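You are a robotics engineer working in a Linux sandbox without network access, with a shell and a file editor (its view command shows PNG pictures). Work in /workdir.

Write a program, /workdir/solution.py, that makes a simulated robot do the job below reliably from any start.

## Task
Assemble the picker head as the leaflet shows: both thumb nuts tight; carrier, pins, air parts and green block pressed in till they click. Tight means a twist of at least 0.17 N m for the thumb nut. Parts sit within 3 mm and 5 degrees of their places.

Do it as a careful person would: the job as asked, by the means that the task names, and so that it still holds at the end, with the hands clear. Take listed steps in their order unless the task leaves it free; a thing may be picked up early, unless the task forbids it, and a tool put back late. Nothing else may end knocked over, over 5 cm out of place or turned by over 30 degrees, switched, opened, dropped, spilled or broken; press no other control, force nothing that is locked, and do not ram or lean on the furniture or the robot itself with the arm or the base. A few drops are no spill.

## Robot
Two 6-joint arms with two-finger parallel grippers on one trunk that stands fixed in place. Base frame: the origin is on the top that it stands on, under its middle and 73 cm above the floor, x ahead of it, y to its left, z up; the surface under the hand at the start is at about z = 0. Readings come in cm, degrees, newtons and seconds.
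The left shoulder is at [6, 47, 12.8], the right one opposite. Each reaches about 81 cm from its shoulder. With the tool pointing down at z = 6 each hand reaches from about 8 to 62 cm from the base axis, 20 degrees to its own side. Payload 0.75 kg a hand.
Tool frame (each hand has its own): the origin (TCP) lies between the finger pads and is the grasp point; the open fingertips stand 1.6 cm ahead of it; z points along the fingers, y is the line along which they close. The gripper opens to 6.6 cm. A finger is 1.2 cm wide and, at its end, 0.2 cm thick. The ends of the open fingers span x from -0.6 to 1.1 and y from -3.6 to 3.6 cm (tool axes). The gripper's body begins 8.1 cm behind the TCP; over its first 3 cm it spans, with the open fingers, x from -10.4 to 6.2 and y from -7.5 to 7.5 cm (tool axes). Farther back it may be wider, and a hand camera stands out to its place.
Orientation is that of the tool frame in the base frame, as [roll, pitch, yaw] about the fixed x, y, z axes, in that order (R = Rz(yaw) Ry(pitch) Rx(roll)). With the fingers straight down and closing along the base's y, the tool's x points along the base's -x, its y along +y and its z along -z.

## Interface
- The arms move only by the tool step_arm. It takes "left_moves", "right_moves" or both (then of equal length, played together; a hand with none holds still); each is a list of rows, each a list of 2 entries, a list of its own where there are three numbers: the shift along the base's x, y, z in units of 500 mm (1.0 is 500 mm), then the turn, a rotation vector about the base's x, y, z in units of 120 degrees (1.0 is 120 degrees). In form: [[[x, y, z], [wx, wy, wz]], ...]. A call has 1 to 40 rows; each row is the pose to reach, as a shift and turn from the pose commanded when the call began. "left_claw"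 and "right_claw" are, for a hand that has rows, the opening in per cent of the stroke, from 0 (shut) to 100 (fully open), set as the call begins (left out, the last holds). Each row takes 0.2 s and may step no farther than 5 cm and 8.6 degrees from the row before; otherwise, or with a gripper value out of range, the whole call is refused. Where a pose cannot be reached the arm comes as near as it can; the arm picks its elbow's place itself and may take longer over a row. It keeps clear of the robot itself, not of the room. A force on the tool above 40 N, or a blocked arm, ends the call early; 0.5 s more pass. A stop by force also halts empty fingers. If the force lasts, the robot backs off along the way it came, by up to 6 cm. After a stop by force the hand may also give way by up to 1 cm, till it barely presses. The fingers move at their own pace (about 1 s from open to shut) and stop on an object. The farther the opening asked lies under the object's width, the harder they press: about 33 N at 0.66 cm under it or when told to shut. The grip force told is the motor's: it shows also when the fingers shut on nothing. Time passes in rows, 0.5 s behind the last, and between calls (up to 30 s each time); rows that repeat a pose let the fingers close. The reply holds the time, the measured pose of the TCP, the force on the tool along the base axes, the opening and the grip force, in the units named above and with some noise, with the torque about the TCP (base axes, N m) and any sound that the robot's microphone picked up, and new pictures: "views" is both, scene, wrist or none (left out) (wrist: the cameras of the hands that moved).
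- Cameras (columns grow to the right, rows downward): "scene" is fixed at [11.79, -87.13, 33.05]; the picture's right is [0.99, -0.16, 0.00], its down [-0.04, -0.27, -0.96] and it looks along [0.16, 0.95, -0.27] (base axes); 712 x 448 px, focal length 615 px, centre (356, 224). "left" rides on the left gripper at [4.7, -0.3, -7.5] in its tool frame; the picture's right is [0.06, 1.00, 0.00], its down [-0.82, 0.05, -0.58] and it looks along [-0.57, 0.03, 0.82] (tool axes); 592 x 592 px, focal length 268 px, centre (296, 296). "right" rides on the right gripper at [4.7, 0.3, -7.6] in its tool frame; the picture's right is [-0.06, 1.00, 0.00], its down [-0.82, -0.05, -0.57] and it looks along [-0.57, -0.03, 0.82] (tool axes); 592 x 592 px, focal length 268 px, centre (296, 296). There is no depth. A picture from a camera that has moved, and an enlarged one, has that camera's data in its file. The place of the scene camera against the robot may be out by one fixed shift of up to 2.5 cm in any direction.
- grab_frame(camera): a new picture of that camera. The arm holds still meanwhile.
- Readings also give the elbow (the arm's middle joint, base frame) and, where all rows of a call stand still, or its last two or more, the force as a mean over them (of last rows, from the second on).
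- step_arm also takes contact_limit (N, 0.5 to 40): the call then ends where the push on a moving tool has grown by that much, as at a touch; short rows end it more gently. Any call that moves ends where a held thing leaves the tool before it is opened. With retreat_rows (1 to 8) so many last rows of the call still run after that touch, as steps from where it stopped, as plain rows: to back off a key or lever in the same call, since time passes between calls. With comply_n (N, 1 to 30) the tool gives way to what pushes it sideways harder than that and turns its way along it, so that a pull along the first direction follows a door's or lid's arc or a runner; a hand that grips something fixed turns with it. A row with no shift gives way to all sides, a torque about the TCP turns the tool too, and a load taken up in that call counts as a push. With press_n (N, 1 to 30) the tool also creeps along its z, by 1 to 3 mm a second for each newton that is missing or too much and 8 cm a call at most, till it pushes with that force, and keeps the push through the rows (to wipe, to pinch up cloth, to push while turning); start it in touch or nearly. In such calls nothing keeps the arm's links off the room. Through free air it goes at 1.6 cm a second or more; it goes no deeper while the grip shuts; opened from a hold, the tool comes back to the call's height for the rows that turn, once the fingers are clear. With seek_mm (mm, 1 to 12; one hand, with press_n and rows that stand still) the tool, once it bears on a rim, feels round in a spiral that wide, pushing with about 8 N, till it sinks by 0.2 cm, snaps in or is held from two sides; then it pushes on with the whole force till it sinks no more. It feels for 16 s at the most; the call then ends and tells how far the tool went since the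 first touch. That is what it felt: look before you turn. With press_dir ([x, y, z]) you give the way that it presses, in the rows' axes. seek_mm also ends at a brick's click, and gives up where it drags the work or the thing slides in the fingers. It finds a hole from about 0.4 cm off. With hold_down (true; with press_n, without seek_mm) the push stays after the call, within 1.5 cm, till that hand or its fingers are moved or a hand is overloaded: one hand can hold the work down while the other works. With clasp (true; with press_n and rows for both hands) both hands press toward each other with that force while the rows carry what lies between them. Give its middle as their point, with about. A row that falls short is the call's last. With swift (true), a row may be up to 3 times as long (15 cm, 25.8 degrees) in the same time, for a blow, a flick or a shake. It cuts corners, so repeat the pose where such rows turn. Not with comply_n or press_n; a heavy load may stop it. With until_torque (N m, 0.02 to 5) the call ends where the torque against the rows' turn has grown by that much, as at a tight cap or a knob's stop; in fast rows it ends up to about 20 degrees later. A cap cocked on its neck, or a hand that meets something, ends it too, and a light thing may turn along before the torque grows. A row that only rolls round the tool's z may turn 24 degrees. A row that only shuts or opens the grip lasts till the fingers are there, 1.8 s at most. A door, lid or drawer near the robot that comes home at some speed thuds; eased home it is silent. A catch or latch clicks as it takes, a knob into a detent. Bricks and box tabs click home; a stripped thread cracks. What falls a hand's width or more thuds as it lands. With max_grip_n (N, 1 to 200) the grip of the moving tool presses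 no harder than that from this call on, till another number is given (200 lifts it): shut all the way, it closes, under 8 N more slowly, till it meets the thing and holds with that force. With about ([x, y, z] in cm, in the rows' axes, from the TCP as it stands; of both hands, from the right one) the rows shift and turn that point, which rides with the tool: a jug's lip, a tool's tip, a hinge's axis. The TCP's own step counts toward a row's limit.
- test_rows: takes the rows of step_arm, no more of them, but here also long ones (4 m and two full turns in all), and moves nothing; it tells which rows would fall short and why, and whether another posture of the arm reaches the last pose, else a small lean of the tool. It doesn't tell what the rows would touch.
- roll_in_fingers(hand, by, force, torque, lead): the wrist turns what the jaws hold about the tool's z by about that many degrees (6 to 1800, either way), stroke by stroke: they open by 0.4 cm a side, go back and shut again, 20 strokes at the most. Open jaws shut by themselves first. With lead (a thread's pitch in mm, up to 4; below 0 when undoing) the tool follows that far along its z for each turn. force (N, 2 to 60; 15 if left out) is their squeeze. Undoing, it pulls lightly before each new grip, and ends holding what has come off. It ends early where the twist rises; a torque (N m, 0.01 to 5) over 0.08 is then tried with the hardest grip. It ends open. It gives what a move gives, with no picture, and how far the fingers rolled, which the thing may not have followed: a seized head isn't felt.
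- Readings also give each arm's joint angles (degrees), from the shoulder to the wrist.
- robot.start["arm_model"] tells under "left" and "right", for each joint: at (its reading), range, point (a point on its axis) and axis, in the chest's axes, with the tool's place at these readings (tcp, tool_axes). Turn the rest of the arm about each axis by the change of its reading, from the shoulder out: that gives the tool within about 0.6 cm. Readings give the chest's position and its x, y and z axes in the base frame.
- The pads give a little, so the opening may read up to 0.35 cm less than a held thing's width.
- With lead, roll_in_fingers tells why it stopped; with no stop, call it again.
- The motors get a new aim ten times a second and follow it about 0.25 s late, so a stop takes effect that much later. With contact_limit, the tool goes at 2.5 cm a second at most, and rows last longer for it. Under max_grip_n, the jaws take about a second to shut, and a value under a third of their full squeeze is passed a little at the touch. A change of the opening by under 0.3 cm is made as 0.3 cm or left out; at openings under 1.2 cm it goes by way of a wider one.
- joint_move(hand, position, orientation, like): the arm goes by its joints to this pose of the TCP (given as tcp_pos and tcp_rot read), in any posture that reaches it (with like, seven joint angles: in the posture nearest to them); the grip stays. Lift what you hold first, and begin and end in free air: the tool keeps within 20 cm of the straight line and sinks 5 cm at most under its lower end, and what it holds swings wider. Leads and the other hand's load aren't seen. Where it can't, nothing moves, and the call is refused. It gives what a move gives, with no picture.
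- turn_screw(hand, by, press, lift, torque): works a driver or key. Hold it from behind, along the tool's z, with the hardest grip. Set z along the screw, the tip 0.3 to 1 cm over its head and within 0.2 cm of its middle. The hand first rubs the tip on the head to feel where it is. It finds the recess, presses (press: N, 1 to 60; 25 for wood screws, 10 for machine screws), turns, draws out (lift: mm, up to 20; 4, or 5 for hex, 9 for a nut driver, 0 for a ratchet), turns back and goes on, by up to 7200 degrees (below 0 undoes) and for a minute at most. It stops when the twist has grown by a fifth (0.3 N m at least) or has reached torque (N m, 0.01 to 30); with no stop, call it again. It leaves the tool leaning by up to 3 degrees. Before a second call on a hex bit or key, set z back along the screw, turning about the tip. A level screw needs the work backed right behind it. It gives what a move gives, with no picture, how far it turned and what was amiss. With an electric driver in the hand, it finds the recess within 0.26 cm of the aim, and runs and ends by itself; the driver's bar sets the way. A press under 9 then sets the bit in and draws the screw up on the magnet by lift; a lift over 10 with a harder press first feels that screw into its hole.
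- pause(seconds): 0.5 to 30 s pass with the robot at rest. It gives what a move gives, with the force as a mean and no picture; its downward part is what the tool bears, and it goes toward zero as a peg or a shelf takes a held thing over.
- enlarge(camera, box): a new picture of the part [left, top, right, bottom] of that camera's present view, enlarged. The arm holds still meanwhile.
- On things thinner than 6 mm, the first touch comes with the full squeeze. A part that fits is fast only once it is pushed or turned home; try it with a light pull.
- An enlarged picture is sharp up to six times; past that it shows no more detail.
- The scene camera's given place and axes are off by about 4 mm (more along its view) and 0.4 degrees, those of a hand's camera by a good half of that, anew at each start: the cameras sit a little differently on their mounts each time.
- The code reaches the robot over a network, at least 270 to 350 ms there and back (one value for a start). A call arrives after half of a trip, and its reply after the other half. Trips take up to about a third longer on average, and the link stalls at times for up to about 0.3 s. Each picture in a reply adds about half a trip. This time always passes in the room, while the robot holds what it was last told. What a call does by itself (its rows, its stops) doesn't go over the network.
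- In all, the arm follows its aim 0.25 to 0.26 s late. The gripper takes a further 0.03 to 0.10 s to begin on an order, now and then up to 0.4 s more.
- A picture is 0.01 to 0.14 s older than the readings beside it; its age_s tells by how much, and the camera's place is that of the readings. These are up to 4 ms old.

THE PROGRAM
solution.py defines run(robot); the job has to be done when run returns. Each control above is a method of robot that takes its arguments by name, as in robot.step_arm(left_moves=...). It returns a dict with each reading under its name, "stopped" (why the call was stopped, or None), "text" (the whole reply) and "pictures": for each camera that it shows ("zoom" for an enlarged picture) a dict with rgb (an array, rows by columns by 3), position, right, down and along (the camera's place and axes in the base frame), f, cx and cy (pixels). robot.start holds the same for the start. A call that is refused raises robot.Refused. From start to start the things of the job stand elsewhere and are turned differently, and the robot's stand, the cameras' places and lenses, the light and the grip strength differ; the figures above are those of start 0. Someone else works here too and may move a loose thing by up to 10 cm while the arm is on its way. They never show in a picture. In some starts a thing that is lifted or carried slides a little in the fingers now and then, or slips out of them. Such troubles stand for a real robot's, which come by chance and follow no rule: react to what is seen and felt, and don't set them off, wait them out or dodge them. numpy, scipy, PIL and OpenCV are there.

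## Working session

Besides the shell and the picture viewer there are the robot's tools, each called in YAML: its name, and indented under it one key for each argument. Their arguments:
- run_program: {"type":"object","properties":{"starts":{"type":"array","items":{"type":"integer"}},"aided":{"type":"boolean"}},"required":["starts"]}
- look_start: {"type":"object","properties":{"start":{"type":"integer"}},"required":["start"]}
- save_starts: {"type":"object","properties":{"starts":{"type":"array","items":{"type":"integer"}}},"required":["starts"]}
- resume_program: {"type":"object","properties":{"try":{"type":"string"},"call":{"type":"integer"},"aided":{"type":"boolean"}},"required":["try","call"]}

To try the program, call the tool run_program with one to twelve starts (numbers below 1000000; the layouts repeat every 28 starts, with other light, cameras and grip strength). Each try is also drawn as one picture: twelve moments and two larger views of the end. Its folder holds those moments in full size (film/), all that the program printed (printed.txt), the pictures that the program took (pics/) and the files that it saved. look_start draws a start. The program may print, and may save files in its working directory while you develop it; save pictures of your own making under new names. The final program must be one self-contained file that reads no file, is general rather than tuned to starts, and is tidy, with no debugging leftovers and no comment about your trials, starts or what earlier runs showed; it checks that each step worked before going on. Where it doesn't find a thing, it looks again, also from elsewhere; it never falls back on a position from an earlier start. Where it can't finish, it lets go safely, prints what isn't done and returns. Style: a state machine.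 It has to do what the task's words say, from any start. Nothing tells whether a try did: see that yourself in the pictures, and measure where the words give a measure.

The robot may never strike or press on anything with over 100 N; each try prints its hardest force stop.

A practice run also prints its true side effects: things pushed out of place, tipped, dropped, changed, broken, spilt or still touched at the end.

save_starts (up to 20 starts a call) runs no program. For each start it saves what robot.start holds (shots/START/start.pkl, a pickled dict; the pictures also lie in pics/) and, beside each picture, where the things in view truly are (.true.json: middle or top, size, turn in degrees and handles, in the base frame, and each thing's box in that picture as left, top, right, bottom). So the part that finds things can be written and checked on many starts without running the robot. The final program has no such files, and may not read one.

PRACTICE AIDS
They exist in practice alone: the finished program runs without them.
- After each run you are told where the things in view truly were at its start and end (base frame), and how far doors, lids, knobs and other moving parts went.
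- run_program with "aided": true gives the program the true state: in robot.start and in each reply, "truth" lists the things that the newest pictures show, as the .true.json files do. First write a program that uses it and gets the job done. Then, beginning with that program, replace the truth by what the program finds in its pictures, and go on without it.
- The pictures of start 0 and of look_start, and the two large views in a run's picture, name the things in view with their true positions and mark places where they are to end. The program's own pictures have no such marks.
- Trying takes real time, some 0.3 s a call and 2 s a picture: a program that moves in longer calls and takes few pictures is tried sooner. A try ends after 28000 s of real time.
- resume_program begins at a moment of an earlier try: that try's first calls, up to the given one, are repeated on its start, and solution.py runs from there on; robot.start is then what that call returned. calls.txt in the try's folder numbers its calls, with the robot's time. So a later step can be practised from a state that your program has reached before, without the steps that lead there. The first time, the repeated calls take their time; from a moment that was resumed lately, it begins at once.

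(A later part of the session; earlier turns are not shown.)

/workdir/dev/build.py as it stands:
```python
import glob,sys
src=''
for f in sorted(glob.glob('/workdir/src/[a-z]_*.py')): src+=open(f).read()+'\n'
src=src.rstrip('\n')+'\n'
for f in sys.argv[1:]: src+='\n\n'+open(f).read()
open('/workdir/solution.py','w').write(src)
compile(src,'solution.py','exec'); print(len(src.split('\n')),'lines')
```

```bash
cd /workdir; cat src/e_world.py src/f_find.py
```

```text
# ----------------------------------------------------------------------------
# What the robot knows of its bench, and how it looks at it.
# ----------------------------------------------------------------------------

class Kind:
    """A kind of part.

    fold: how many turns about its axis are alike (0: all); flips: whether both ends are alike.
    rests: its directions that point up when the robot lays it down; ups: those that may be found pointing up.
    holds: where it is gripped, as closing direction, width, height over its foot and the fingertips' reach past that.
    """

    def __init__(self, name, shape, hue, fold, rests, ups, holds, flips=False, rolls=(0,), weight=0.0):
        self.name, self.shape, self.hue, self.fold, self.flips = name, shape.centred(), hue, fold, flips
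        self.rolls, self.weight = rolls, weight
        self.rests, self.ups, self.holds = [unit(up) for up in rests], [unit(up) for up in ups], holds
        self.corners = np.vstack([s.corners for s in shape.solids])
        self.height, self.radius = np.ptp(self.corners[:, 2]), np.linalg.norm(self.corners, axis=1).max()
        edges = shape.edges[:, :3]
        self.points = edges[np.unique(np.rint(edges / 0.4), axis=0, return_index=True)[1]]

    def rolling(self, t):
        """The covariance of its pose t that comes from its being round."""
        return block_diag(np.zeros((3, 3)), np.outer(t[:3, 2], t[:3, 2]) * (0 if self.fold else 0.1))

    def twins(self):
        """The turns that leave it as it is."""
        turns = [turn(EZ, a) for a in range(0, 360, 360 // (self.fold or 24))]
        return np.array([pose(r=r @ flip) for r in turns for flip in (np.eye(3), turn(EX, 180))[:1 + self.flips]])

    def yaws(self, up, step):
        """The headings that differ when it lies with this direction up."""
        if abs(up[2]) > 0.9:
            return np.arange(0, 360 / self.fold, step) if self.fold else [0]
        return np.arange(0, 180 if self.flips else 360, step)


PLATE_HOLDS = [(EX, 5.2, 0.4, 0.6), (EX, 5.2, 0.4, 0.3)]
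FITTING = Kind("air fitting", fitting_shape(), BLUE, 0, [EY], [EY, EZ, -EZ], [(EX, 1.4, 2.55, 0.35)], rolls=(0, 20, 40))
SILENCER = Kind("air silencer", silencer_shape(), WARM, 0, [EY], [EY, EZ], [(EX, 1.3, 2.5, 0.35)], rolls=(0, 20, 40))
TERMINAL = Kind("green block", terminal_shape(), GREEN, 2, [EY, EX], [EY, EX, EZ, -EZ],
                [(EX, 3.0, 2.0, 0.4), (EY, 1.5, 2.0, 0.5)])
READER = Kind("code reader", reader_shape(), WARM, 2, [EZ, EY, EX], [EZ, EY, EX, -EZ],
              [(EX, 3.0, 3.4, 0.7), (EY, 2.4, 3.4, 0.8)])
INSULATOR = Kind("insulating plate", stack_shape(0.8, WARM), WARM, 2, [EZ], [EZ], PLATE_HOLDS, True, weight=0.5)
CYLINDER = Kind("cylinder block", stack_shape(4.6, GREY, 1.24), GREY, 2, [EZ], [EZ], [(EX, 5.2, 3.0, 1.1)], weight=4.0)
SPRING = Kind("spring", spring_shape(), RED, 0, [EZ], [EZ, EY], [(EX, 2.27, 1.55, 0.5)], True)
PISTON = Kind("piston", piston_shape(), WARM, 0, [EZ], [EZ, (0, 1, -0.15)], [(EX, 1.2, 4.0, 0.4)], weight=0.6)
END_PLATE = Kind("end plate", stack_shape(0.8, DARK, 0.7, 0.7), DARK, 2, [EZ], [EZ], PLATE_HOLDS, True, weight=1.0)
NUT = Kind("thumb nut", nut_shape(), WARM, 0, [EZ, EY], [EZ, EY, -EZ], [(EX, 2.47, 1.05, 0.8)])
CARRIER = Kind("pin carrier", carrier_shape(), GREY, 4, [EZ, EY], [EZ, -EZ, (0, 0.55, 1), (0.4, 0.4, 1)],
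               [(EX, 4.4, 1.6, 0.65)])
PIN = Kind("pin", pin_shape(), DARK, 0, [EY], [EY], [(EX, 1.1, 1.7, 0.45)])


class Part:
    """One part: where it was last seen, the views that showed it there, and whether it is mounted or in the rack."""

    def __init__(self, kind, t, views=(), racked=False):
        self.kind, self.views, self.racked, self.mounted = kind, list(views), racked, False
        self.put(t)

    def put(self, t):
        self.pose = t
        self.solids = [s.moved(t) for s in self.kind.shape.solids]

    def overlaps(self, other):
        return any(np.mean(np.min([s.gap(apply(a.pose, a.kind.points)) for s in b.solids], 0) < 0.1) > 0.25
                   for a, b in ((self, other), (other, self)))


class World:
    def __init__(self, robot):
        self.arms = [Arm(robot, "left"), Arm(robot, "right")]
        self.flange, self.bench, self.leaflet = flange_shape(), bench_shape(), leaflet_shape()
        self.parts = []
        self.furniture, self.levels = {}, np.array(LEVELS)
        self.helper, self.helper_solids = None, []

    def free_arms(self):
        return [arm for arm in self.arms if arm is not self.helper]

    def solids(self, but=()):
        return self.helper_solids + [s for part in self.parts if part not in but for s in part.solids]

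    def blockers(self, but=()):
        """Everything that is known to hide what lies behind it."""
        return self.bench.solids + [s for name, s in self.furniture.items() if name != "cloth"] + self.solids(but)

    def floor(self, points):
        """The height of the bench under each point."""
        over = (np.abs(points[:, None, :2] - self.levels[:, :2]) < self.levels[:, 2:4] / 2).all(-1)
        return self.levels[over.argmax(1), 4]

    def mount(self, part):
        """Notes that a part is in its seat. A broad one becomes a level that others may come to lie on."""
        part.mounted = True
        low, high = part.kind.corners.min(0), part.kind.corners.max(0)
        if min(high[:2] - low[:2]) > 4:
            self.levels = np.vstack([(0, 0, *(high - low)[:2], part.pose[2, 3] + high[2]), self.levels])

    def lowered(self, kind, t):
        """The pose t, shifted up or down till the part touches the bench."""
        points = apply(t, kind.points)
        return shifted(t, EZ * (self.floor(points) - points[:, 2]).max())

    def settled(self, kind, t):
        """The pose t, tipped over the bench's steps till the part's middle lies lowest."""
        axes, t = np.c_[circle(1, 8), np.zeros(8)], self.lowered(kind, t)
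        for degrees in (8, 8, 8, 8, 4, 4, 4, 2, 2, 1):
            trials = [self.lowered(kind, pose(t[:3, 3], turn(axis, degrees) @ t[:3, :3])) for axis in axes]
            t = min([t] + trials, key=lambda u: u[2, 3] + 0.004 * (u is not t))
        return t

    def room(self, points, wanted=0.0, but=(), far=2.5):
        """The least gap between the points and anything else, beyond the gap that each point wants."""
        solids = self.bench.solids + list(self.furniture.values()) + self.solids(but)
        wanted = np.broadcast_to(wanted, len(points))
        least = min(far, (points[:, 2] - wanted).min())
        bounds = np.array([s.bounds for s in solids]) + [[-far - 1], [far + 1]]
        for k in np.flatnonzero(((bounds[:, 0] < points.max(0)) & (bounds[:, 1] > points.min(0))).all(1)):
            near = ((points > bounds[k, 0]) & (points < bounds[k, 1])).all(1)
            if near.any():
                least = min(least, (solids[k].gap(points[near]) - wanted[near]).min())
        return least

    def hand_room(self, tool, opening, but=()):
        points, wanted = hand_points(round(opening * 5) / 5)
        return self.room(apply(tool, points), wanted, but)

    # Where the hands and their cameras are

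    def find_bench(self, arm, yaws):
        """Looks for the flange, at these headings, in the arm's present view and anchors the bench frame on it."""
        view = arm.shoot()
        middles = np.array([(x, y, 0.0) for x in range(16, 60, 8) for y in range(-24, 25, 8)])
        matches = [match_on_level(self.flange, pose(p, turn(EZ, yaw)), [view], 4.8, 0.3, grain=0.3)
                   for p in middles[view.shows(middles)] for yaw in yaws]
        fits = [fit_shape(self.bench, t, [view], spread(1.5, 4), blur=(6, 5, 4, 3, 2, 1.5))
                for _, t in sorted(matches, key=lambda m: -m[0])[:6]]
        best = max(fits, key=lambda f: f.score * min(1.0, f.count / 150))
        if best.score < 0.5 or best.count < 100:
            return False
        stand = inv(pose(best.pose[:3, 3] * (1, 1, 0), turn(EZ, heading_of(best.pose))))
        for each in self.arms:
            each.stand = stand
            self.furniture[each.hand] = column(*each.base()[:2, 3], 10, 22)
        self.furniture["mast"] = column(*stand[:2, 3], 5.5, 70)
        self.furniture["leaflet"] = Solid.around([(x, y, z) for x, z in ((11, 0), (26, 27), (35, 0)) for y in (-38, 38)])
        self.furniture["cloth"] = Solid.box((-16, 1), (-58, -36), (0, 4.5))
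        return True

    def find_leaflet(self, views):
        """Replaces the room that is left for the leaflet by its true place."""
        matches = [match_on_level(self.leaflet, pose((15, y, 0), turn(EZ, yaw)), views, 4, 0, self.solids(), 0.25)
                   for y in (-16, -8, 0, 8, 16) for yaw in range(-8, 9, 2)]
        fits = [fit_shape(self.leaflet, t, views, spread((0.5, 0.5, 0.03), (0.3, 1, 2)), blur=(5, 3, 2, 1.5))
                for _, t in sorted(matches, key=lambda m: -m[0])[:4]]
        best = max(fits, key=lambda f: f.score)
        if best.score > 0.45:
            self.furniture["leaflet"] = self.leaflet.solids[0].moved(best.pose)
        return best

    def calibrate_mount(self, arm):
        """Finds how the camera sits on the hand from the edges of the fingers."""
        whole = arm.shoot()
        views = [whole, arm.zoom(whole, apply(arm.tool(), FINGERTIP), arm.opening + 3)]
        sensitivity = np.zeros((6, len(arm.state)))
        sensitivity[:, arm.MOUNT] = about(arm.given_mount[:3, 3], np.eye(3), np.zeros(3))
        for view in views:
            view.pose, view.blinds = arm.mount(), []
        prior = sensitivity @ arm.covariance @ sensitivity.T
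        fingers = finger_outline(arm.opening)
        fit = fit_shape(fingers, np.eye(4), views[:1], prior, blur=(8, 6, 4, 3, 2))
        fit = fit_shape(fingers, fit.pose, views, prior, blur=(3, 2, 1.5), prior=np.eye(4))
        if fit.score > 0.4:
            arm.learn(sensitivity, twist_between(np.eye(4), inv(fit.pose)), fit.information)
        return fit

    def localise(self, arm, views, centre, hidden=()):
        """Corrects the arm's calibration, and so the poses of views from one place, by the bench in them."""
        whole, blockers = views[0], self.solids() + list(hidden)
        sensitivity = arm.sensitivity(centre)
        prior = sensitivity @ arm.covariance @ sensitivity.T
        per_cm = whole.f / norm(centre - whole.pose[:3, 3])
        doubt = per_cm * math.sqrt(np.trace(prior[:3, :3]) + 50 * np.trace(prior[3:, 3:]))
        starts = [np.eye(4)]
        if doubt > 4:
            starts += self._slid_benches(whole, centre, doubt, blockers)
        blur = [b for b in (8, 6, 4, 3, 2) if b < doubt + 2] + [1.5]
        fits = [fit_shape(self.bench, t, [whole], prior, blockers, blur, np.eye(4), centre, 250) for t in starts]
        fit = max(fits, key=lambda f: f.score)
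        blur = (3, 2, 1.4) if len(views) > 1 else (1.2,)
        fit = fit_shape(self.bench, fit.pose, views, prior, blockers, blur, np.eye(4), centre)
        if fit.score > 0.3 and fit.count > 15:
            back = inv(fit.pose)
            arm.learn(sensitivity, np.r_[apply(back, centre) - centre, rotvec(back)], fit.information)
            for view in views:
                view.pose = arm.camera()
        return fit

    def _slid_benches(self, view, centre, doubt, blockers):
        """Poses of the bench, rolled and slid across the picture, that match its edges best."""
        eye, found = view.pose[:3, 3], []
        for roll in (-6, -3, 0, 3, 6) if doubt > 10 else (0,):
            t = twisted(np.eye(4), np.r_[0, 0, 0, unit(centre - eye) * math.radians(roll)], eye)
            reach = int(min(1.2 * doubt + 3, 40))
            score, slide = best_slide(slide_scores(self.bench, t, view, reach, 2, 0, blockers, 200), 2, 2 * reach)
            shift = view.pose[:3, :2] @ slide * apply(inv(view.pose), centre)[2] / view.f
            found.append((score, shifted(t, shift)))
        return [t for _, t in sorted(found, key=lambda m: -m[0])[:2]]

    def look(self, arm, point, size=None, hidden=()):
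        """A whole view and, with size, an enlarged one round point, both placed by the bench."""
        views = [arm.shoot()]
        if size:
            views.append(arm.zoom(views[0], point, size))
        self.localise(arm, views, point, hidden)
        return views

# ----------------------------------------------------------------------------
# Finding parts in views.
# ----------------------------------------------------------------------------

# The least qualities of a fit for a part in its seat, a pin in the rack, a loose part, and one that needs no second look.
SEATED, RACKED, THERE, SURE = 0.4, 0.62, 0.58, 0.74


def quality(kind, fit, views, blockers):
    """How well a fitted part agrees with the views, in its edges and its colours, from 0 to 1."""
    inside, outside = colour_match(kind.shape, fit.pose, views, kind.hue, blockers)
    return (0.7 * fit.score + 0.3 * inside - 0.3 * outside) * min(1.0, fit.count / 15)


def climb(world, kind, match, views, blockers, grain):
    """Turns a matched pose step by step, for as long as it matches better."""
    for size in np.array([0.5, 0.25]) / kind.radius:
        for _ in range(3):
            t = match[1]
            trials = [world.lowered(kind, twisted(t, np.r_[0, 0, 0, sign * size * axis], t[:3, 3]))
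                      for axis in t[:3, :3].T[:3 if kind.fold else 2] for sign in (1, -1)]
            best = max((match_on_level(kind.shape, u, views, 0.5, 0.25, blockers, grain) for u in trials),
                       key=lambda m: m[0])
            if best[0] < match[0] + 0.005:
                break
            match = best
    return match


def resting_matches(world, kind, views, point, radius, blockers, grain):
    """The best match of each way that a part may lie within radius of a point, best first."""
    step = min(30, 60 / kind.radius)
    matches = []
    for up in kind.ups:
        for yaw in kind.yaws(up, step):
            t = world.lowered(kind, pose(point, turn(EZ, yaw) @ swing(up, EZ)))
            matches.append(match_on_level(kind.shape, t, views, radius, 0.25, blockers, grain))
    return sorted(matches, key=lambda m: -m[0])


def fit_resting(world, kind, t, views, blockers):
    """Fits a part that rests on the bench, starting from pose t. Gives its quality and pose."""
    per_cm = max(v.f / norm(v.pose[:3, 3] - t[:3, 3]) for v in views)
    for blur in ((0.2, 0.12), (0.1, 0.07), (0.05, 0.04)):
        covariance = spread((0.4, 0.4, 0.06), 5) + kind.rolling(t)
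        fit = fit_shape(kind.shape, t, views, covariance, blockers, np.maximum(np.array(blur) * per_cm, 1.2),
                        world.lowered(kind, t), most=250)
        t = fit.pose
    return quality(kind, fit, views, blockers), t


def recognise(world, kind, views, guess, radius, but=()):
    """The quality and pose of the best part of this kind that lies within radius of a guessed pose."""
    point = guess[:3, 3]
    blockers = world.blockers(but)
    grain = max(0.1, radius / 25, 1.2 * min(norm(v.pose[:3, 3] - point) / v.f for v in views))
    matches = resting_matches(world, kind, views, point, radius, blockers, grain)
    chosen = []
    for match in matches:
        if len(chosen) < 3 and match[0] > 0.7 * matches[0][0] and all(differ(kind, match[1], m[1]) for m in chosen):
            chosen.append(match)
    starts = []
    for match in chosen:
        tipped = world.settled(kind, match[1])
        if differ(kind, tipped, match[1], 0.1, 4):
            starts.append(match_on_level(kind.shape, tipped, views, 0.6, 0.25, blockers, grain)[1])
        starts.append(climb(world, kind, match, views, blockers, grain)[1])
    fits = [fit_resting(world, kind, t, views, blockers) for t in [guess] + starts]
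    return max(fits, key=lambda f: f[0] + 0.02 * (f is fits[0]))


def agreement(world, part, views):
    """How well the views agree with a part that lies just where it is believed to."""
    per_cm = max(v.f / norm(v.pose[:3, 3] - part.pose[:3, 3]) for v in views)
    blockers, blur = world.blockers([part]), np.maximum(np.array([0.08, 0.05, 0.04]) * per_cm, 1.2)
    return quality(part.kind, fit_shape(part.kind.shape, part.pose, views, spread(0.06, 1.5), blockers, blur), views,
                   blockers)


def worth(view, points, blockers):
    """How much a view tells of what lies at each point, from 0 to 1."""
    sight = view.pose[:3, 3] - points
    distance = np.linalg.norm(sight, axis=1)
    return view.shows(points, blockers, 8) * np.minimum(25 / distance, 1) ** 2 * ramp(sight[:, 2] / distance, 0.4, 0.65)


class Tile:
    """A square of the bench: its cells, and the views of it, each with a cell that it shows and its worth at each."""

    HALF, GRAIN = 3.0, 0.15

    def __init__(self, world, middle, views, blockers):
        self.cells = level_grid(self.HALF, self.GRAIN) + middle
        points, size = self.cells.reshape(-1, 3), self.cells.shape[:2]
        points[:, 2] = world.floor(points)
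        free = np.all([solid.gap(points + height * EZ) > 0 for solid in blockers for height in (0.4, 1.0)], 0)
        self.seen = []
        for view in views:
            worths = cv2.blur(worth(view, points + 1.2 * EZ, blockers).reshape(size), (9, 9)) ** 2 * free.reshape(size)
            if worths.mean() > 0.03:
                bare = copy.copy(view)
                bare.blinds = []
                self.seen.append((bare, np.tensordot(worths, self.cells) / worths.sum(), worths))
        self.seen = sorted(self.seen, key=lambda s: -s[2].sum())[:3]

    def possible(self, kind):
        """The cells that have this kind's hue close by or, if it has none, unknown edges in all directions."""
        around = level_grid(self.HALF + 15 * self.GRAIN, self.GRAIN) + self.cells[20, 20] + EZ
        near = np.ones((1 + 2 * int(4 * min(kind.radius, 3.7)),) * 2)
        signs = []
        for view, _, worths in self.seen:
            pixels = view.project(around)
            if kind.hue < DARK:
                layers = [cv2.blur(colour_shares(view.sample(pixels))[kind.hue], (4, 4))]
            else:
                layers = [cv2.remap(edges, np.float32(pixels), None, cv2.INTER_LINEAR) / 255 for edges in view.maps(1)[:8:2]]
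            signs.append(np.min([cv2.dilate(layer, near) for layer in layers], 0)[15:-15, 15:-15] * (worths > 0.1))
        return np.max(signs, 0) > 0.5

    def matches(self, kind):
        """The best score and pose here of each way that a part may lie."""
        possible = self.possible(kind)
        for up in kind.ups if possible.any() else ():
            for yaw in kind.yaws(up, min(20, 60 / kind.radius)):
                axes = turn(EZ, yaw) @ swing(up, EZ)
                height = -EZ * (kind.corners @ axes[2]).min()
                scores = sum(worths * shift_scores(kind.shape, pose(anchor + height, axes), view, self.cells - anchor,
                                                   0.25, (), self.GRAIN) for view, anchor, worths in self.seen)
                scores = possible * (scores + 0.05) / (sum(worths for _, _, worths in self.seen) + 0.2)
                best = np.unravel_index(scores.argmax(), scores.shape)
                yield float(scores[best]), pose(self.cells[best] + height, axes)


def bench_tiles(world, views):
    known = [(world.bench, np.eye(4))] + [(part.kind.shape, part.pose) for part in world.parts]
    views, blockers = [without_edges(view, known) for view in views], world.blockers()
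    tiles = [Tile(world, (x, y, 0), views, blockers) for x in range(-33, 16, 6) for y in range(-39, 34, 6)]
    return [tile for tile in tiles if tile.seen]


def best_views(world, views, point):
    """The three views, or fewer, that show a point best; the very best comes last."""
    worths = np.array([worth(view, point[None], world.blockers())[0] for view in views])
    return [views[k] for k in np.argsort(worths)[-3:] if worths[k] > 0.4 * worths.max()]


class Sightings:
    """The places on the bench that look like a part of one kind. They are fitted only as they are asked for."""

    def __init__(self, world, kind, views, tiles):
        self.world, self.kind, self.views = world, kind, views
        self.places, self.fits = [], {}
        for _, t in sorted((match for tile in tiles for match in tile.matches(kind)), key=lambda m: -m[0])[:400]:
            if all(norm((t - other.pose)[:2, 3]) > max(0.8 * kind.radius, 1.8) for other in self.places):
                self.places.append(Part(kind, t))

    def is_free(self, part):
        return not any(part.overlaps(other) for other in self.world.parts)

    def best(self, count):
        """The qualities and parts in the most likely places that no known part takes up, best first."""
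        places = list(itertools.islice(filter(self.is_free, self.places), count))
        for place in places:
            views = [] if place in self.fits else best_views(self.world, self.views, place.pose[:3, 3])
            if views:
                score, t = recognise(self.world, self.kind, views, place.pose, 1.0)
                self.fits[place] = score, Part(self.kind, t, views)
        fits = [self.fits[place] for place in places if place in self.fits]
        return sorted((f for f in fits if self.is_free(f[1])), key=lambda f: -f[0])


def racked_pins(world, views):
    """The pins that the views show standing in the rack, other than those that are known."""
    pins = []
    for hole in PIN_HOLES:
        pin = Part(PIN, pose((*hole, RACK_TOP - 0.88 + PIN.height / 2)), racked=True)
        chosen = best_views(world, views, pin.pose[:3, 3] + EZ)
        if chosen and not any(pin.overlaps(other) for other in world.parts) and agreement(world, pin, chosen) > RACKED:
            pins.append(pin)
    return pins


def find_parts(world, kinds, views):
    """Adds a part for each of the listed kinds to the world, the clearest first. Gives those that are in doubt."""
    tiles, kinds, doubtful = bench_tiles(world, views), list(kinds), []
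    sightings = {kind: Sightings(world, kind, views, tiles) for kind in dict.fromkeys(kinds)}
    while kinds:
        found = [f for kind in dict.fromkeys(kinds) for f in sightings[kind].best(2 + kinds.count(kind))]
        score, part = max(found, key=lambda f: f[0], default=(0, None))
        if score < THERE - 0.1:
            break
        kinds.remove(part.kind)
        world.parts.append(part)
        if score < SURE:
            doubtful.append(part)
    return doubtful


def nearest_twin(kind, t, like):
    """Of the poses that are the same as t for this kind of part, the one turned most like another pose."""
    twins = t @ kind.twins()
    best = twins[np.argmax(np.einsum("nij,ij->n", twins[:, :3, :3], like[:3, :3]))]
    return best if kind.fold else pose(best[:3, 3], swing(like[:3, 2], best[:3, 2]) @ like[:3, :3])


def differ(kind, a, b, cm=1.0, degrees=35):
    change = twist_between(a, nearest_twin(kind, b, a))
    return norm(change[:3]) > cm or math.degrees(norm(change[3:])) > degrees


def squeezed(kind, t):
    """A part's pose in the tool's frame once the pads have squared and centred it."""
    closing = unit(cross(t[:3, 2], cross(EY, t[:3, 2])))
    if kind.fold:
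        closing = max((sign * t[:3, axis] for axis in (0, 1) for sign in (1, -1)), key=lambda v: v[1])
    grip = t[:3, 3] + t[:3, 2] * ((FINGERTIP / 2 - t[:3, 3]) @ t[:3, 2])
    return twisted(t, np.r_[0, -grip[1], 0, rotvec(swing(closing, EY))], grip)


def fit_held(arm, kind, in_hand, views, blockers):
    """The quality and the pose in the tool's frame of a held part, which may have slid or swung between the pads."""
    tool = arm.tool()
    frame = block_diag(tool[:3, :3], tool[:3, :3])
    per_cm = views[-1].f / norm(views[-1].pose[:3, 3] - tool[:3, 3])

    def fitted(start, looseness):
        covariance = frame @ spread((looseness, 0.04, looseness), (1.5, 40 * looseness, 1.5)) @ frame.T
        t = tool @ start
        grip = t[:3, 3] + t[:3, 2] * ((apply(tool, FINGERTIP / 2) - t[:3, 3]) @ t[:3, 2])
        blur = np.maximum(np.array([0.12, 0.08, 0.05, 0.03]) * per_cm, 1.3)
        fit = max((fit_shape(kind.shape, t @ pose(r=turn(EZ, roll)), views, covariance + kind.rolling(t), blockers, blur,
                             centre=grip) for roll in kind.rolls), key=lambda f: f.score)
        return quality(kind, fit, views, blockers), inv(tool) @ fit.pose

    trials = []
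    for degrees in (-30, -20, -10, 0, 10, 20, 30):
        for depth in (-0.5, 0, 0.5, 1.0):
            t = tool @ twisted(in_hand, np.r_[0, 0, depth, 0, math.radians(degrees), 0], FINGERTIP / 2)
            score, slide = best_slide(slide_scores(kind.shape, t, views[-1], 14, 4, 0.25, blockers), 4, 60)
            trials.append((score - 0.0005 * abs(degrees) - 0.03 * abs(depth),
                           inv(tool) @ shifted(t, views[-1].pose[:3, 1] * slide[1] / per_cm)))
    kept = fitted(in_hand, 0.1)
    moved = max((fitted(t, 0.3) for _, t in sorted(trials, key=lambda m: -m[0])[:2]), key=lambda f: f[0])
    return moved if moved[0] > kept[0] + 0.04 else kept


def refit(world, part, views, covariance=spread((0.2, 0.2, 0.05), 4)):
    """Corrects the pose of the carrier, which sways and tips on its rod."""
    per_cm = views[-1].f / norm(views[-1].pose[:3, 3] - part.pose[:3, 3])
    blur = np.maximum(np.array([0.2, 0.14, 0.09, 0.06, 0.04, 0.03]) * per_cm, 1.3)
    fit = max((fit_shape(part.kind.shape, part.pose, views[-1:], covariance, world.solids([part]), blur[first:])
               for first in (0, 3)), key=lambda f: f.score)
    if fit.score > 0.4:
        part.put(fit.pose)
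    return fit


def fit_seated(world, part, seat, views):
    """The quality and the pose of a part that should be in its seat, but may stand proud of it or lean."""
    kind, home = part.kind, seat.pose
    sunk_in = [p for p in world.parts if p.kind is CYLINDER and kind in (SPRING, PISTON)]
    blockers = world.bench.solids + world.solids([part] + sunk_in)
    per_cm = max(v.f / norm(v.pose[:3, 3] - home[:3, 3]) for v in views)
    blur = np.maximum(np.array([0.15, 0.1, 0.06, 0.04]) * per_cm, 1.3)
    fits = []
    for height in np.arange(0, seat.entry + 0.3, max(0.35, seat.entry / 8)):
        for roll in kind.rolls:
            t = lifted(home, height) @ pose(r=turn(EZ, roll))
            foot = t[:3, 3] - EZ * kind.height / 2
            fit = fit_shape(kind.shape, t, views, spread((0.06, 0.06, 0.3), 4) + kind.rolling(t), blockers, blur,
                            centre=foot, most=250)
            fits.append((quality(kind, fit, views, blockers) - 0.03 * (height > 0), fit.pose))
    return max(fits, key=lambda f: f[0])
```

```bash
cd /workdir; cat src/g_plan.py; cat dev/dbg.py; cat dev/go.sh dev/x5.py dev/lg.sh
```

```text
# ----------------------------------------------------------------------------
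# Planning: paths, viewpoints, and the grips that take a part to its place.
# ----------------------------------------------------------------------------

HOVER, BACK_OFF = 5.5, 4.5
SIGHT, TO_FINGERTIPS = unit((-0.16, 0, 0.99)), unit((-0.47, 0, 0.88))


def strain(q):
    """How awkward joint angles are: small in the middle of their range, infinite where there are none."""
    q = np.degrees(q)
    excess = np.stack([(55 - q[..., 2]) / 15, (28 - q[..., 4]) / 12, (q[..., 4] - 110) / 7, (q[..., 1] - 58) / 6,
                       (np.abs(q[..., 3]) - 110) / 30, (np.abs(q[..., 5]) - 150) / 12, (q[..., 2] - 155) / 10])
    return np.nan_to_num((np.maximum(excess, 0) ** 2).sum(0), nan=np.inf)


def tool_down(yaw, tilt=0.0):
    """The tool's axes; a positive tilt, about the closing direction, takes the camera's side down."""
    return turn(EZ, yaw) @ np.diag([-1.0, 1, -1]) @ turn(EY, -tilt)


def joint_path(arm, stops):
    path = []
    for a, b in zip(stops, stops[1:]):
        count = math.ceil(max(np.abs(b - a).max() / 0.11, norm((arm.tool(a) - arm.tool(b))[:3, 3]) / 3.5, 1e-3))
        path += [a + (b - a) * (k + 1) / count for k in range(count)]
    return path


def raised(arm, tool, height):
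    """Joint angles with the tool at this height at least, drawn toward the shoulder where the arm is too short."""
    inward = unit((arm.base() - tool)[:3, 3] * (1, 1, 0))
    for pull in range(20):
        q = arm.posture(shifted(tool, EZ * max(height - tool[2, 3], 0) + inward * pull))
        if q is not None and (q[2] > 0.55 or not pull):
            return [q]
    return []


def clear_path(world, arm, goal, held=None, in_hand=None):
    """Joint angles from here to goal along which the hand, and the part that it holds, touch nothing; or None.

    Away from its ends the path stays high enough to pass over parts that are not where they were seen.
    """
    ends = [arm.tool()[:2, 3], arm.tool(goal)[:2, 3]]
    lowest = np.vstack([FINGERTIP, apply(in_hand, held.kind.points)]) if held else FINGERTIP[None]

    def room(q):
        tool = arm.tool(q)
        points = apply(tool, lowest)
        if points[:, 2].min() < min(7, 3 * min(norm(tool[:2, 3] - end) for end in ends)):
            return -np.inf
        least = world.hand_room(tool, arm.opening, [held])
        return min(least, world.room(points, 0.8, [held])) if held else least

    enough = min(1.5, room(arm.q) - 0.15, room(goal) - 0.15)
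    home = arm.posture(arm.stand @ pose((28, 16 * arm.side, 22), tool_down(-60 * arm.side)))
    for middle in ([], [home]):
        for height in (0, 9.5, 12, 15, 18, 22, 26):
            stops = [arm.q, *raised(arm, arm.tool(), height), *middle, *raised(arm, arm.tool(goal), height), goal]
            path = joint_path(arm, stops)
            halves = [(a + b) / 2 for a, b in zip(path, path[1:])]
            if all(room(q) >= enough for q in path[::-1] + halves):
                return path
    return None


def viewpoints(world, arms, point, distance, avoid=(), slant=15):
    """Arms and tool poses from which the camera sees a point, best first.

    The line of sight leans about slant degrees from upright, and away from the directions in avoid.
    """
    axes = np.array([tool_down(yaw, tilt) for yaw in range(0, 360, 15) for tilt in range(-50, 41, 10)])
    options = []
    for arm in arms:
        tools = np.tile(np.eye(4), (len(axes), 1, 1))
        tools[:, :3, :3], tools[:, :3, 3] = axes, point - axes @ (arm.mount()[:3, 3] + distance * SIGHT)
        q, sight = arm.postures(tools), axes @ SIGHT
        costs = strain(q) + 0.25 * np.nan_to_num(np.abs(q - arm.q).max(1))
        costs += ((np.degrees(np.arccos(-sight[:, 2])) - slant) / 25) ** 2
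        for direction in avoid:
            costs += 2 * ramp(sight @ direction, 0.8, 0.98)
        options += [(cost, arm, tool) for cost, tool in zip(costs, tools) if cost < 8]
    for _, arm, tool in sorted(options, key=lambda option: option[0]):
        eye = apply(tool, arm.mount()[:3, 3])
        blockers = world.bench.solids + list(world.furniture.values())
        blockers += [s for s in world.solids() if norm(s.centre - point) > 2.5]
        if (tool[2, 3] > 7 and world.hand_room(tool, STROKE) > 1.5
                and not any(s.hides((point + 0.3 * EZ)[None], eye, 0.1)[0] for s in blockers if s.gap(point) > 0.3)):
            yield arm, tool


@functools.lru_cache(maxsize=None)
def grips_of(kind):
    """The tool's poses in a part's frame that hold it, one of each set of twins, and the widths held."""
    grips, widths = [], []
    for closing, width, height, reach in kind.holds:
        for angle in (0, 4, 8, *np.arange(15, 181, 7.5), 38, 41, 49, 52):
            ahead = turn(closing, angle) @ -EZ
            for y in (closing, -closing):
                axes = np.array([cross(y, ahead), y, ahead]).T
                tip = FINGERTIP * (kind is not NUT, 1, 1)
                grip = pose(EZ * (height - kind.height / 2) + reach * ahead - axes @ tip, axes)
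                points = apply(grip, hand_points(width)[0])
                if min(s.gap(points).min() for s in kind.shape.solids) > -0.13:
                    grips.append(grip)
                    widths.append(width)
    return np.array(grips), np.array(widths)


def screw_stroke(arm, seat):
    """The tool's poses, 6 degrees apart, along the longest clockwise stroke that the arm can give a nut at its seat."""
    best = (-np.inf, None)
    _, _, height, reach = NUT.holds[0]
    for tilt in (0, -5, 5, -9, 9, -13, 13):
        axes = tool_down(0, tilt)
        grip = pose(EZ * (height - NUT.height / 2) + axes @ EZ * (reach - FINGERTIP[2]), axes)
        tools = np.array([seat @ pose(r=turn(EZ, -yaw)) @ grip for yaw in range(0, 540, 6)])
        q = arm.postures(lifted(tools, 0.7))
        good = (strain(q[1:]) < 2) & (np.abs(np.diff(q, axis=0)).max(1) < 0.2)
        for first in range(60):
            count = int(np.cumprod(good[first:first + 27]).sum())
            merit = count - 0.3 * abs(tilt) - np.nan_to_num(abs(q[first + count // 2, 5]))
            if count >= 10 and merit > best[0]:
                best = merit, tools[first:first + count + 1]
    if best[1] is None:
        raise Trouble("the arm cannot turn it")
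    return best[1]


def steadying_grip(world, arm, host):
    """The tool's pose that holds the carrier by two sides, lying low and coming from the arm's own side."""
    options = []
    for yaw in range(0, 360, 90):
        for lean in (82, 74, 66):
            axes = tool_down(yaw, -lean)
            tip = host.pose[:3, 3] + 0.4 * EZ - 0.3 * unit(axes[:, 2] * (1, 1, 0))
            tool = pose(tip - axes @ FINGERTIP, axes)
            cost = strain(arm.postures([tool, tool @ pose(-BACK_OFF * EZ)])).sum() + arm.side * axes[1, 2] - lean / 50
            if world.hand_room(tool, 5.6, [host]) > 0:
                options.append((cost, tool))
    cost, tool = min(options, key=lambda option: option[0], default=(np.inf, None))
    if cost > 8:
        raise Trouble("the carrier cannot be steadied")
    return tool


def tamping_pose(world, part):
    """The arm and the tool's pose that set the tips of the shut fingers on top of a part."""
    top = apply(part.pose, EZ * part.kind.height / 2)
    axes = [tool_down(yaw, tilt) for yaw in range(0, 360, 15) for tilt in (-16, -8, 0, 8, 16)]
    tools = np.array([pose(top - r @ FINGERTIP, r) for r in axes])
    options = []
    for arm in world.free_arms():
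        costs = strain(arm.postures(tools)) + strain(arm.postures(lifted(tools, 3))) + 30 * (1 + tools[:, 2, 2])
        options += [(cost, arm, tool) for cost, tool in zip(costs, tools) if cost < 10]
    for _, arm, tool in sorted(options, key=lambda option: option[0]):
        if world.hand_room(lifted(tool, -0.5), 0.0, [part]) > 0:
            return arm, tool
    raise Trouble("there is no room to press it")


def free_spots(world, part):
    """Level places where a part can be laid down, the roomiest first."""
    ring = np.vstack([circle(r, 12) for r in np.arange(0.5, part.kind.radius + 1, 0.7)])
    spots, chosen = [], []
    for x, y in itertools.product((-13.0, -10.0, -21.0, -25.0), np.arange(-27.0, 28, 3)):
        floors = world.floor(ring + (x, y))
        if np.ptp(floors) < 0.1 and world.room(np.c_[ring + (x, y), floors + 1.2], 0, [part], 6) > 1.1:
            near = min([norm(s.centre[:2] - (x, y)) - s.radius for s in world.solids([part])] + [8])
            spots.append((near + 2 * (floors[0] > 0), np.array([x, y, floors[0]])))
    for _, spot in sorted(spots, key=lambda s: -s[0]):
        if len(chosen) < 8 and all(norm(spot - other) > 6.5 for other in chosen):
            chosen.append(spot)
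    return chosen


def rolled(kind, t, direction):
    """The pose of a round part, rolled so that its x comes as near as it can to a direction."""
    y = cross(t[:3, 2], direction)
    if kind.fold or norm(y) < 0.1:
        return t
    return pose(t[:3, 3], np.array([cross(unit(y), t[:3, 2]), unit(y), t[:3, 2]]).T)


class Leg:
    """One carry: the tool's poses where an arm takes a part and leaves it, and the part's pose there."""

    def __init__(self, part, arm, pick, opening, width, place, end, final, cost):
        self.part, self.arm, self.pick, self.opening, self.width = part, arm, pick, opening, width
        self.place, self.end, self.final, self.cost = place, end, final, cost


class Planner:
    """Finds the cheapest chain of carries from where a part lies to its seat, setting it down on the way if need be.

    A station is a pose of the part: 0 is where it lies, 1 its seat, the others are free spots. An option is a grip by
    one arm at one station; options with the same key hold the part alike. Room is checked only for chosen options.
    """

    def __init__(self, world, part, seat, set_down_cost, banned, holder=None):
        self.world, self.part, self.seat, self.banned = world, part, seat, banned
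        self.set_down_cost = set_down_cost
        self.grips, self.widths = grips_of(part.kind)
        self.stations, self.tools = [], np.zeros((0, 4, 4))
        self.station, self.key, self.cost = np.zeros(0, int), np.zeros(0, int), np.zeros(0)
        self.openings = {}
        if holder:
            self._add_held(holder)
        else:
            self._add([rolled(part.kind, part.pose, cross(EZ, part.pose[:3, 2]))], HOVER, 42)
        self._add([lifted(seat.pose, seat.drop)], seat.entry - seat.drop + 1.0, 6)
        at_seat = self.tools[self.station == 1]
        costs = (np.degrees(np.arccos(np.clip(-at_seat[:, 2, 2], -1, 1))) / seat.tilt) ** 2
        if part.kind.height > 1.3 * part.kind.radius:
            costs += 1.5 * ramp(-at_seat[:, 2, :3] @ TO_FINGERTIPS, 0.9, 0.97)
        self.cost[self.station == 1] += costs

    def _add_held(self, arm):
        """Makes the grip that an arm has on the part the only option at the first station."""
        tool = arm.tool()
        t = rolled(self.part.kind, self.part.pose, tool[:3, 1])
        self.stations, self.tools, self.openings = [t], tool[None], {0: STROKE}
        self.station, self.cost = np.array([0]), np.array([0.0])
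        self.key = np.array([2 * len(self.grips) + self.world.arms.index(arm)])
        self.grips, self.widths = np.r_[self.grips, [inv(t) @ tool]], np.r_[self.widths, arm.opening + 0.1]

    def _add(self, poses, hover, skew_limit):
        """Adds stations that differ from the first one by a shift and a turn about the upright."""
        tools = poses[0] @ self.part.kind.twins()[:, None] @ self.grips
        grips = np.broadcast_to(np.arange(len(self.grips)), tools.shape[:2])
        usable = (tools[..., 2, 2] < -0.45) & (np.abs(tools[..., 2, 1]) < math.sin(math.radians(skew_limit)))
        tools, grips = tools[usable], grips[usable]
        points, wanted = hand_points(3.0)
        usable = (tools[:, 2, :3] @ points.T + tools[:, 2, 3:] - wanted).min(1) > -0.35
        tools, grips = tools[usable], grips[usable]
        costs = (np.arccos(np.clip(-tools[:, 2, 2], -1, 1)) / 1.0) ** 2 + (tools[:, 2, 1] / 0.35) ** 2
        tools = (np.array(poses) @ inv(poses[0]))[:, None] @ tools
        stations = len(self.stations) + np.arange(len(poses))
        self.stations += poses
        for arm in self.world.free_arms():
            over = arm.postures(lifted(tools, hover))
            total = costs + 0.5 * (strain(arm.postures(tools)) + strain(over))
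            if not stations[0]:
                total += 0.2 * np.minimum(np.nan_to_num(np.abs(over - arm.q).max(-1)), 1)
            rows, columns = np.nonzero(total < 9)
            self.tools = np.r_[self.tools, tools[rows, columns]]
            self.station = np.r_[self.station, stations[rows]]
            self.key = np.r_[self.key, 2 * grips[columns] + self.world.arms.index(arm)]
            self.cost = np.r_[self.cost, total[rows, columns]]

    def _add_spots(self):
        kind, spots = self.part.kind, free_spots(self.world, self.part)
        for up in kind.rests:
            axes = swing(up, EZ)
            height = -(kind.corners @ axes[2]).min()
            poses = [pose(spot + EZ * height, turn(EZ, yaw) @ axes) for spot in spots for yaw in kind.yaws(up, 20)]
            if poses:
                self._add(poses, HOVER, 6)

    def _check(self, option):
        """Adds to an option's cost what its lack of room is worth, and chooses how wide the fingers open there."""
        tool, station, arm = self.tools[option], self.station[option], self.world.arms[self.key[option] % 2]
        width, choices = self.widths[self.key[option] // 2], []
        for margin, cost in ((0.7, 0),) if station == 1 else ((1.5, 0), (0.8, 0.5)):
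            opening = min(width + margin, STROKE)
            room = self.world.hand_room(tool, opening, [self.part])
            choices.append((cost + (max(0.12 - room, 0) / 0.15) ** 2 if room > -0.5 else np.inf, opening))
        cost, self.openings[option] = min(choices)
        for hand, other in self.banned:
            cost += 2.5 * (hand == arm.hand and norm(twist_between(tool, other) * (0.5, 0.5, 0.5, 4, 4, 4)) < 1)
        self.cost[option] += cost

    def _cheapest(self):
        """The cost and the options of the cheapest chain."""
        def least(index, values, size):
            table = np.full(size, np.inf)
            np.minimum.at(table, index, values)
            return table

        taking = [np.where(self.station == 0, self.cost, np.inf)]
        leaving = []
        for _ in range(4 if len(self.stations) > 2 else 1):
            leaving.append(self.cost + least(self.key, taking[-1], 2 * len(self.grips))[self.key])
            lying = least(self.station, leaving[-1], len(self.stations))[self.station]
            taking.append(np.where(self.station > 1, lying + self.set_down_cost + self.cost, np.inf))
        totals = [np.where(self.station == 1, costs, np.inf).min(initial=np.inf) for costs in leaving]
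        chain, station = [], 1
        if np.isfinite(min(totals)):
            for leg in range(int(np.argmin(totals)), -1, -1):
                leave = np.where(self.station == station, leaving[leg], np.inf).argmin()
                take = np.where(self.key == self.key[leave], taking[leg], np.inf).argmin()
                chain, station = [take, leave] + chain, self.station[take]
        return min(totals), chain

    def _solve(self):
        while True:
            total, chain = self._cheapest()
            unchecked = [option for option in chain if option not in self.openings]
            if not unchecked:
                return total, chain
            for option in set(unchecked):
                self._check(option)

    def first_leg(self):
        """The first carry of the cheapest chain, or None."""
        total, chain = self._solve()
        if total > self.set_down_cost + 1:
            self._add_spots()
            total, chain = self._solve()
        if not chain:
            return None
        take, leave = chain[:2]
        return Leg(self.part, self.world.arms[self.key[take] % 2], self.tools[take], self.openings[take],
                   self.widths[self.key[take] // 2], self.tools[leave], self.stations[self.station[leave]],
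                   len(chain) == 2, total)
import pickle,os,time,io,sys,traceback
np.set_printoptions(precision=2,suppress=True,linewidth=170)
NAMES={'air fitting':FITTING,'air silencer':SILENCER,'terminal block':TERMINAL,'code reader':READER,'insulating plate':INSULATOR,'cylinder block':CYLINDER,'return spring':SPRING,'brass piston':PISTON,'end plate':END_PLATE,'thumb nut':NUT,'pin carrier':CARRIER,'gripper pin':PIN}
class D: last={}; n=0; calls=0; clock=0; job=None; truth={}; verbose=True
def snap(view,items,tag,gamma=0.7):
    im=(255*(view.rgb/255.)**gamma).astype(np.uint8)
    cols=[(255,0,255),(0,255,255),(255,255,0),(255,60,60)]
    for k,(sh,t) in enumerate(items):
        for u,v in outline_of(sh,t,view,(),300)[1]:
            cv2.circle(im,(int(round(u*8)),int(round(v*8))),7,cols[k%4],-1,cv2.LINE_8,3)
    cv2.putText(im,'%d %s'%(D.calls,tag),(3,18),0,0.65,(255,0,255),2,cv2.LINE_AA)
    os.makedirs('dbg',exist_ok=True)
    cv2.imwrite('dbg/%04d_%03d_%s.jpg'%(D.calls,D.n,tag.split()[0]),im[...,::-1],[1,88]); D.n+=1
def deg(t): return np.r_[t[:3],np.degrees(t[3:])]
def say(*a):
    with open('log.txt','a') as f: print('%4d %4.0fs'%(D.calls,D.clock),*a,file=f)
def desc(t): return '%s z%s x%s'%(t[:3,3],t[:3,2],t[:3,0])
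class Spy:
    def __init__(s,robot): s._r=robot; s.start=robot.start; s.Refused=robot.Refused
    def __getattr__(s,name):
        def f(**k):
            r=getattr(s._r,name)(**k); D.calls+=1; D.clock=r.get('clock',D.clock); D.last=r
            for t in r.get('truth') or []: D.truth.setdefault(t['name'],[]).append((D.calls,t))
            extra=[l for l in r['text'].split('\n') if not l.startswith(('left','right','chest','clock','truth','picture','stops so far')) and l.strip()]
            if r['stopped'] or (extra and name not in('grab_frame','enlarge')): say('   !',name,r['stopped'],'|',' / '.join(extra)[:400])
            return r
        return f
def _slim(v):
    d=dict(v.__dict__); d['_maps']={}; d.pop('smooth'); d.pop('known',0); d['rgb']=cv2.imencode('.png',d['rgb'])[1]; return d
def _fat(v,d):
    v.__dict__.update(d); v.rgb=cv2.imdecode(d['rgb'],1); v.known=np.zeros(v.rgb.shape[:2],np.uint8); v.smooth=cv2.GaussianBlur(v.rgb.astype(np.float32),(0,0),0.7)
CLASSES={c.__name__:c for c in list(globals().values()) if isinstance(c,type) and c.__module__==View.__module__}
def _make(name): return CLASSES[name].__new__(CLASSES[name])
class Pk(pickle.Pickler):
    def persistent_id(s,o):
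        if isinstance(o,Kind): return ('kind',o.name)
        if isinstance(o,Spy): return ('robot',)
        if isinstance(o,type) and issubclass(o,Exception): return ('robot',)
        if o is _make: return ('make',)
        if o is _fat: return ('fat',)
        if isinstance(o,Shape): return ('shape',[k for k,v in D.job.world.__dict__.items() if v is o][0])
    def reducer_override(s,o):
        if type(o).__name__ in CLASSES and type(o) is CLASSES[type(o).__name__]:
            if isinstance(o,View): return _make,('View',),_slim(o),None,None,_fat
            return _make,(type(o).__name__,),o.__dict__
        return NotImplemented
def load_job(path,robot=None):
    class Up(pickle.Unpickler):
        def persistent_load(s,p):
            if p[0]=='kind': return [k for k in NAMES.values() if k.name==p[1]][0]
            if p[0]=='shape': return globals()[p[1]+'_shape']()
            return {'robot':robot,'make':_make,'fat':_fat}[p[0]]
    job,state,D.calls=Up(open(path,'rb')).load(); D.job=job
    job.world.__dict__.setdefault('levels',np.array(LEVELS)); job.world.__dict__.setdefault('helper',None); job.world.__dict__.setdefault('helper_solids',[])
    for a in job.world.arms:
        a.__dict__.setdefault('weight',0.0)
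        if int(path.split('runs/')[1][:3])<31: q=a.angles_at(a.aim,a.q); a.aim=a.commanded(q,0*q); a.aim_doubt=3
    return job,state
def save_job(job,state):
    os.makedirs('st',exist_ok=True); D.job=job
    Pk(open('st/%04d_%s.pkl'%(D.calls,state),'wb'),4).dump((job,state,D.calls))
def wrap(owner,name,after):
    f=getattr(owner,name) if not isinstance(owner,dict) else owner[name]
    def g(*a,**k):
        t=time.process_time(); r=f(*a,**k); after(r,time.process_time()-t,*a,**k); return r
    if isinstance(owner,dict): owner[name]=g
    else: setattr(owner,name,g)
def _rec(r,dt,world,kind,views,guess,radius,*a,**k):
    if radius>1.2:
        say('  recognise',kind.name,'%.2f'%r[0],desc(r[1]),near_true(kind,r[1]),'cpu %.1f'%dt)
        snap(views[-1],[(kind.shape,r[1])],'rec %.2f'%r[0])
def near_true(kind,t):
    n=[k for k,v in NAMES.items() if v is kind][0]; c=t[:3,3]
    ts=sorted(truth(n,D.off),key=lambda t:norm(t[0]-c))
    return ('TRUE-est %s tilt %s yaw %s'%((ts[0][0]-c).round(1),ts[0][1],ts[0][2])) if ts else ''
def _held(r,dt,arm,kind,in_hand,views,*a):
    say('  held %.2f change'%r[0],deg(twist_between(in_hand,r[1])),'cpu %.1f'%dt)
    snap(views[-1],[(kind.shape,arm.tool()@r[1]),(D.job.world.bench,np.eye(4))],'held %.2f'%r[0])
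def _leg(r,dt,p):
    if r: say('  leg',p.part.kind.name,r.arm.hand,'cost %.1f final %d'%(r.cost,r.final),'pick',desc(r.pick),'open %.1f'%r.opening,'place',desc(r.place),'cpu %.1f'%dt)
def _slide(r,dt,arm,target,*a,**k):
    if D.verbose: say('   slide',arm.hand[0],target[:3,3],'err',deg(twist_between(target,arm.tool())),'F',arm.force.round(),true_of(D.job) if D.job.in_hand is not None else '')
def _grip(r,dt,arm,*a,**k): say('   grip %.2f -> %.2f'%(a[0],arm.opening),r[arm.hand+'_gripper_force'])
_loc=World.localise
def _localise(s,arm,views,centre,*a):
    t=arm.tool(); f=_loc(s,arm,views,centre,*a)
    say('   localise %.2f n %d corr'%(f.score,f.count),deg(twist_between(t,arm.tool())))
    if f.score<0.5: snap(views[0],[(s.bench,np.eye(4))],'loc %.2f'%f.score)
    return f
World.localise=_localise
def _seated(r,dt,world,part,seat,views):
    say('  seated %.2f miss'%r[0],deg(seat.miss(r[1])),near_true(part.kind,seat.pose),'cpu %.1f'%dt); snap(views[-1],[(part.kind.shape,r[1])],'seated %.2f'%r[0])
wrap(globals(),'fit_seated',_seated); wrap(globals(),'refit',lambda r,dt,w,p,v,*a:(say('    host %.2f'%r.score,deg(D.job.seats[11].miss(p.pose)),near_true(CARRIER,p.pose)),snap(v[-1],[(p.kind.shape,r.pose)],'host %.2f'%r.score)))
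wrap(globals(),'agreement',lambda r,dt,w,p,v: say('    agree %s %.2f'%(p.kind.name,r)))
wrap(Sightings,'best',lambda r,dt,s,n: n>3 and s.kind is not NUT and say('  sightings',s.kind.name,' '.join('%.2f%s'%(s,p.pose[:3,3].round(1)) for s,p in r),'cpu %.0f'%dt))
wrap(globals(),'find_parts',lambda r,dt,w,*a: [say('  found',p.kind.name,'?' if p in r else '',desc(p.pose)) for p in w.parts]+[say('cpu',dt)])
cv2.setNumThreads(1)
wrap(World,'find_leaflet',lambda r,dt,*a: say('  leaflet %.2f'%r.score,r.pose[:3,3]))
wrap(Job,'failed',lambda r,dt,job,why,then: (say('FAILED',job.failures,repr(why),'->',r.__name__),isinstance(why,Exception) and not isinstance(why,Trouble) and say(''.join(traceback.format_exception(why)[-4:]))))
wrap(globals(),'recognise',_rec); wrap(globals(),'fit_held',_held); wrap(Planner,'first_leg',_leg); wrap(Arm,'slide',_slide); wrap(Arm,'grip',_grip)
STATES=[]
def _hook(name):
    f=getattr(Job,name)
    def g(s):
        say(name.upper(),s.seat.kind.name if s.seat else '')
        if name in SAVE: save_job(s,name)
        return f(s)
    g.__name__=name; setattr(Job,name,g)
SAVE=('choose','grasp','insert','carry','verify','finish','search','recover')
def hook_states():
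    for n in ('start','calibrate','survey','choose','steady','plan','approach','grasp','carry','set_down','align','insert','tamp','press','screw','release','verify','search','recover','finish','lay_aside','give_up'):
        if getattr(Job,n,None): _hook(n)
def resume(robot,path):
    job,state=load_job(path,Spy(robot)); hook_states(); D.off=getattr(job,'off',D.off); job.refused=robot.Refused
    for a in job.world.arms:
        old=a.reading; a.take(robot.start)
        if norm(twist_between(old,a.reading)*(1,1,1,20,20,20))>1: a.aim,a.aim_doubt=a.reading,10
    return job,getattr(job,state)
def run(robot):
    hook_states(); job=D.job=Job(Spy(robot))
    pins=[t['centre'] for t in robot.start.get('truth') or [] if t['name']=='gripper pin']
    if pins: D.off=job.off=np.array(pins[0])*(1,1,0)-(6,-17,0)
    job.run(job.start); say('END',stack())
def truth(name,off=(32.5,9,0),near=None):
    ts=[t for t in D.last.get('truth') or [] if name in t['name']]
    return [((np.array(t['centre'])-off).round(1),t.get('tilt'),t.get('yaw')) for t in ts]
def true_of(job):
    n=[k for k,v in NAMES.items() if v is job.part.kind][0]; c=job.part.pose[:3,3] if job.in_hand is None else (job.arm.tool()@job.in_hand)[:3,3]
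    ts=sorted(truth(n,D.off),key=lambda t:norm(t[0]-c))
    return ('TRUE-est %s tilt %s yaw %s'%(ts[0][0]-c,ts[0][1],ts[0][2])) if ts else ''
D.off=(32.5,9,0)
def _push(r,dt,arm,*a,**k): say('   push',a[1],'miss',deg(D.job.miss()) if D.job.in_hand is not None else arm.tool()[:3,3],'F',arm.force.round(),true_of(D.job))
wrap(Arm,'push',_push); wrap(Arm,'twist',lambda r,dt,arm: say('   twist %.2f'%r,'q6 %.0f'%np.degrees(arm.q[5]),arm.tool()[:3,3],'F',arm.force.round(),arm.opening,true_of(D.job)))
wrap(Job,'look_at_held',lambda r,dt,job,*a: say('     miss',deg(job.miss()),true_of(job)))
def stack():
    return ' | '.join('%s %s t%s y%s'%(t['name'].split()[-1],np.array(t['centre'])-D.off,t['tilt'],t['yaw']) for t in D.last.get('truth') or [] if t['name'] in ('pin carrier','brass piston','thumb nut','end plate','gripper pin') and norm((np.array(t['centre'])-D.off)[:2])<7)
#!/bin/bash
# usage: go.sh snapshot stop-expression [extra file]
cd /workdir; f=$(ls runs/$1); echo "SNAP='/workdir/$f'; STOP=lambda job,state: $2" > dev/_cfg.py
python dev/build.py dev/dbg.py dev/_cfg.py dev/x5.py $3
import sys
def run(robot):
    job,state=resume(robot,SNAP)
    fresh=leaflet_seats()
    for a,b in zip(job.seats,fresh):
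        p=a.part; a.__dict__.pop('pose',0); a.__dict__.update(b.__dict__); a.part=p; a.host=b.host and job.seats[fresh.index(b.host)]
    D.last=robot.start
    while state:
        state=state()
        if state and STOP(job,state.__name__): save_job(job,state.__name__); break
#!/bin/bash
# usage: lg.sh [from-call] [grep -v pattern] [dir]
d=${3:-$(ls -d /workdir/runs/* | tail -1)}
awk -v c=${1:-0} '$1>=c' $d/log.txt | grep -v -E "${2:-xxxx}" | sed -E 's/ +/ /g; s/\[ /[/g; s/ \]/]/g' | cut -c1-220
```

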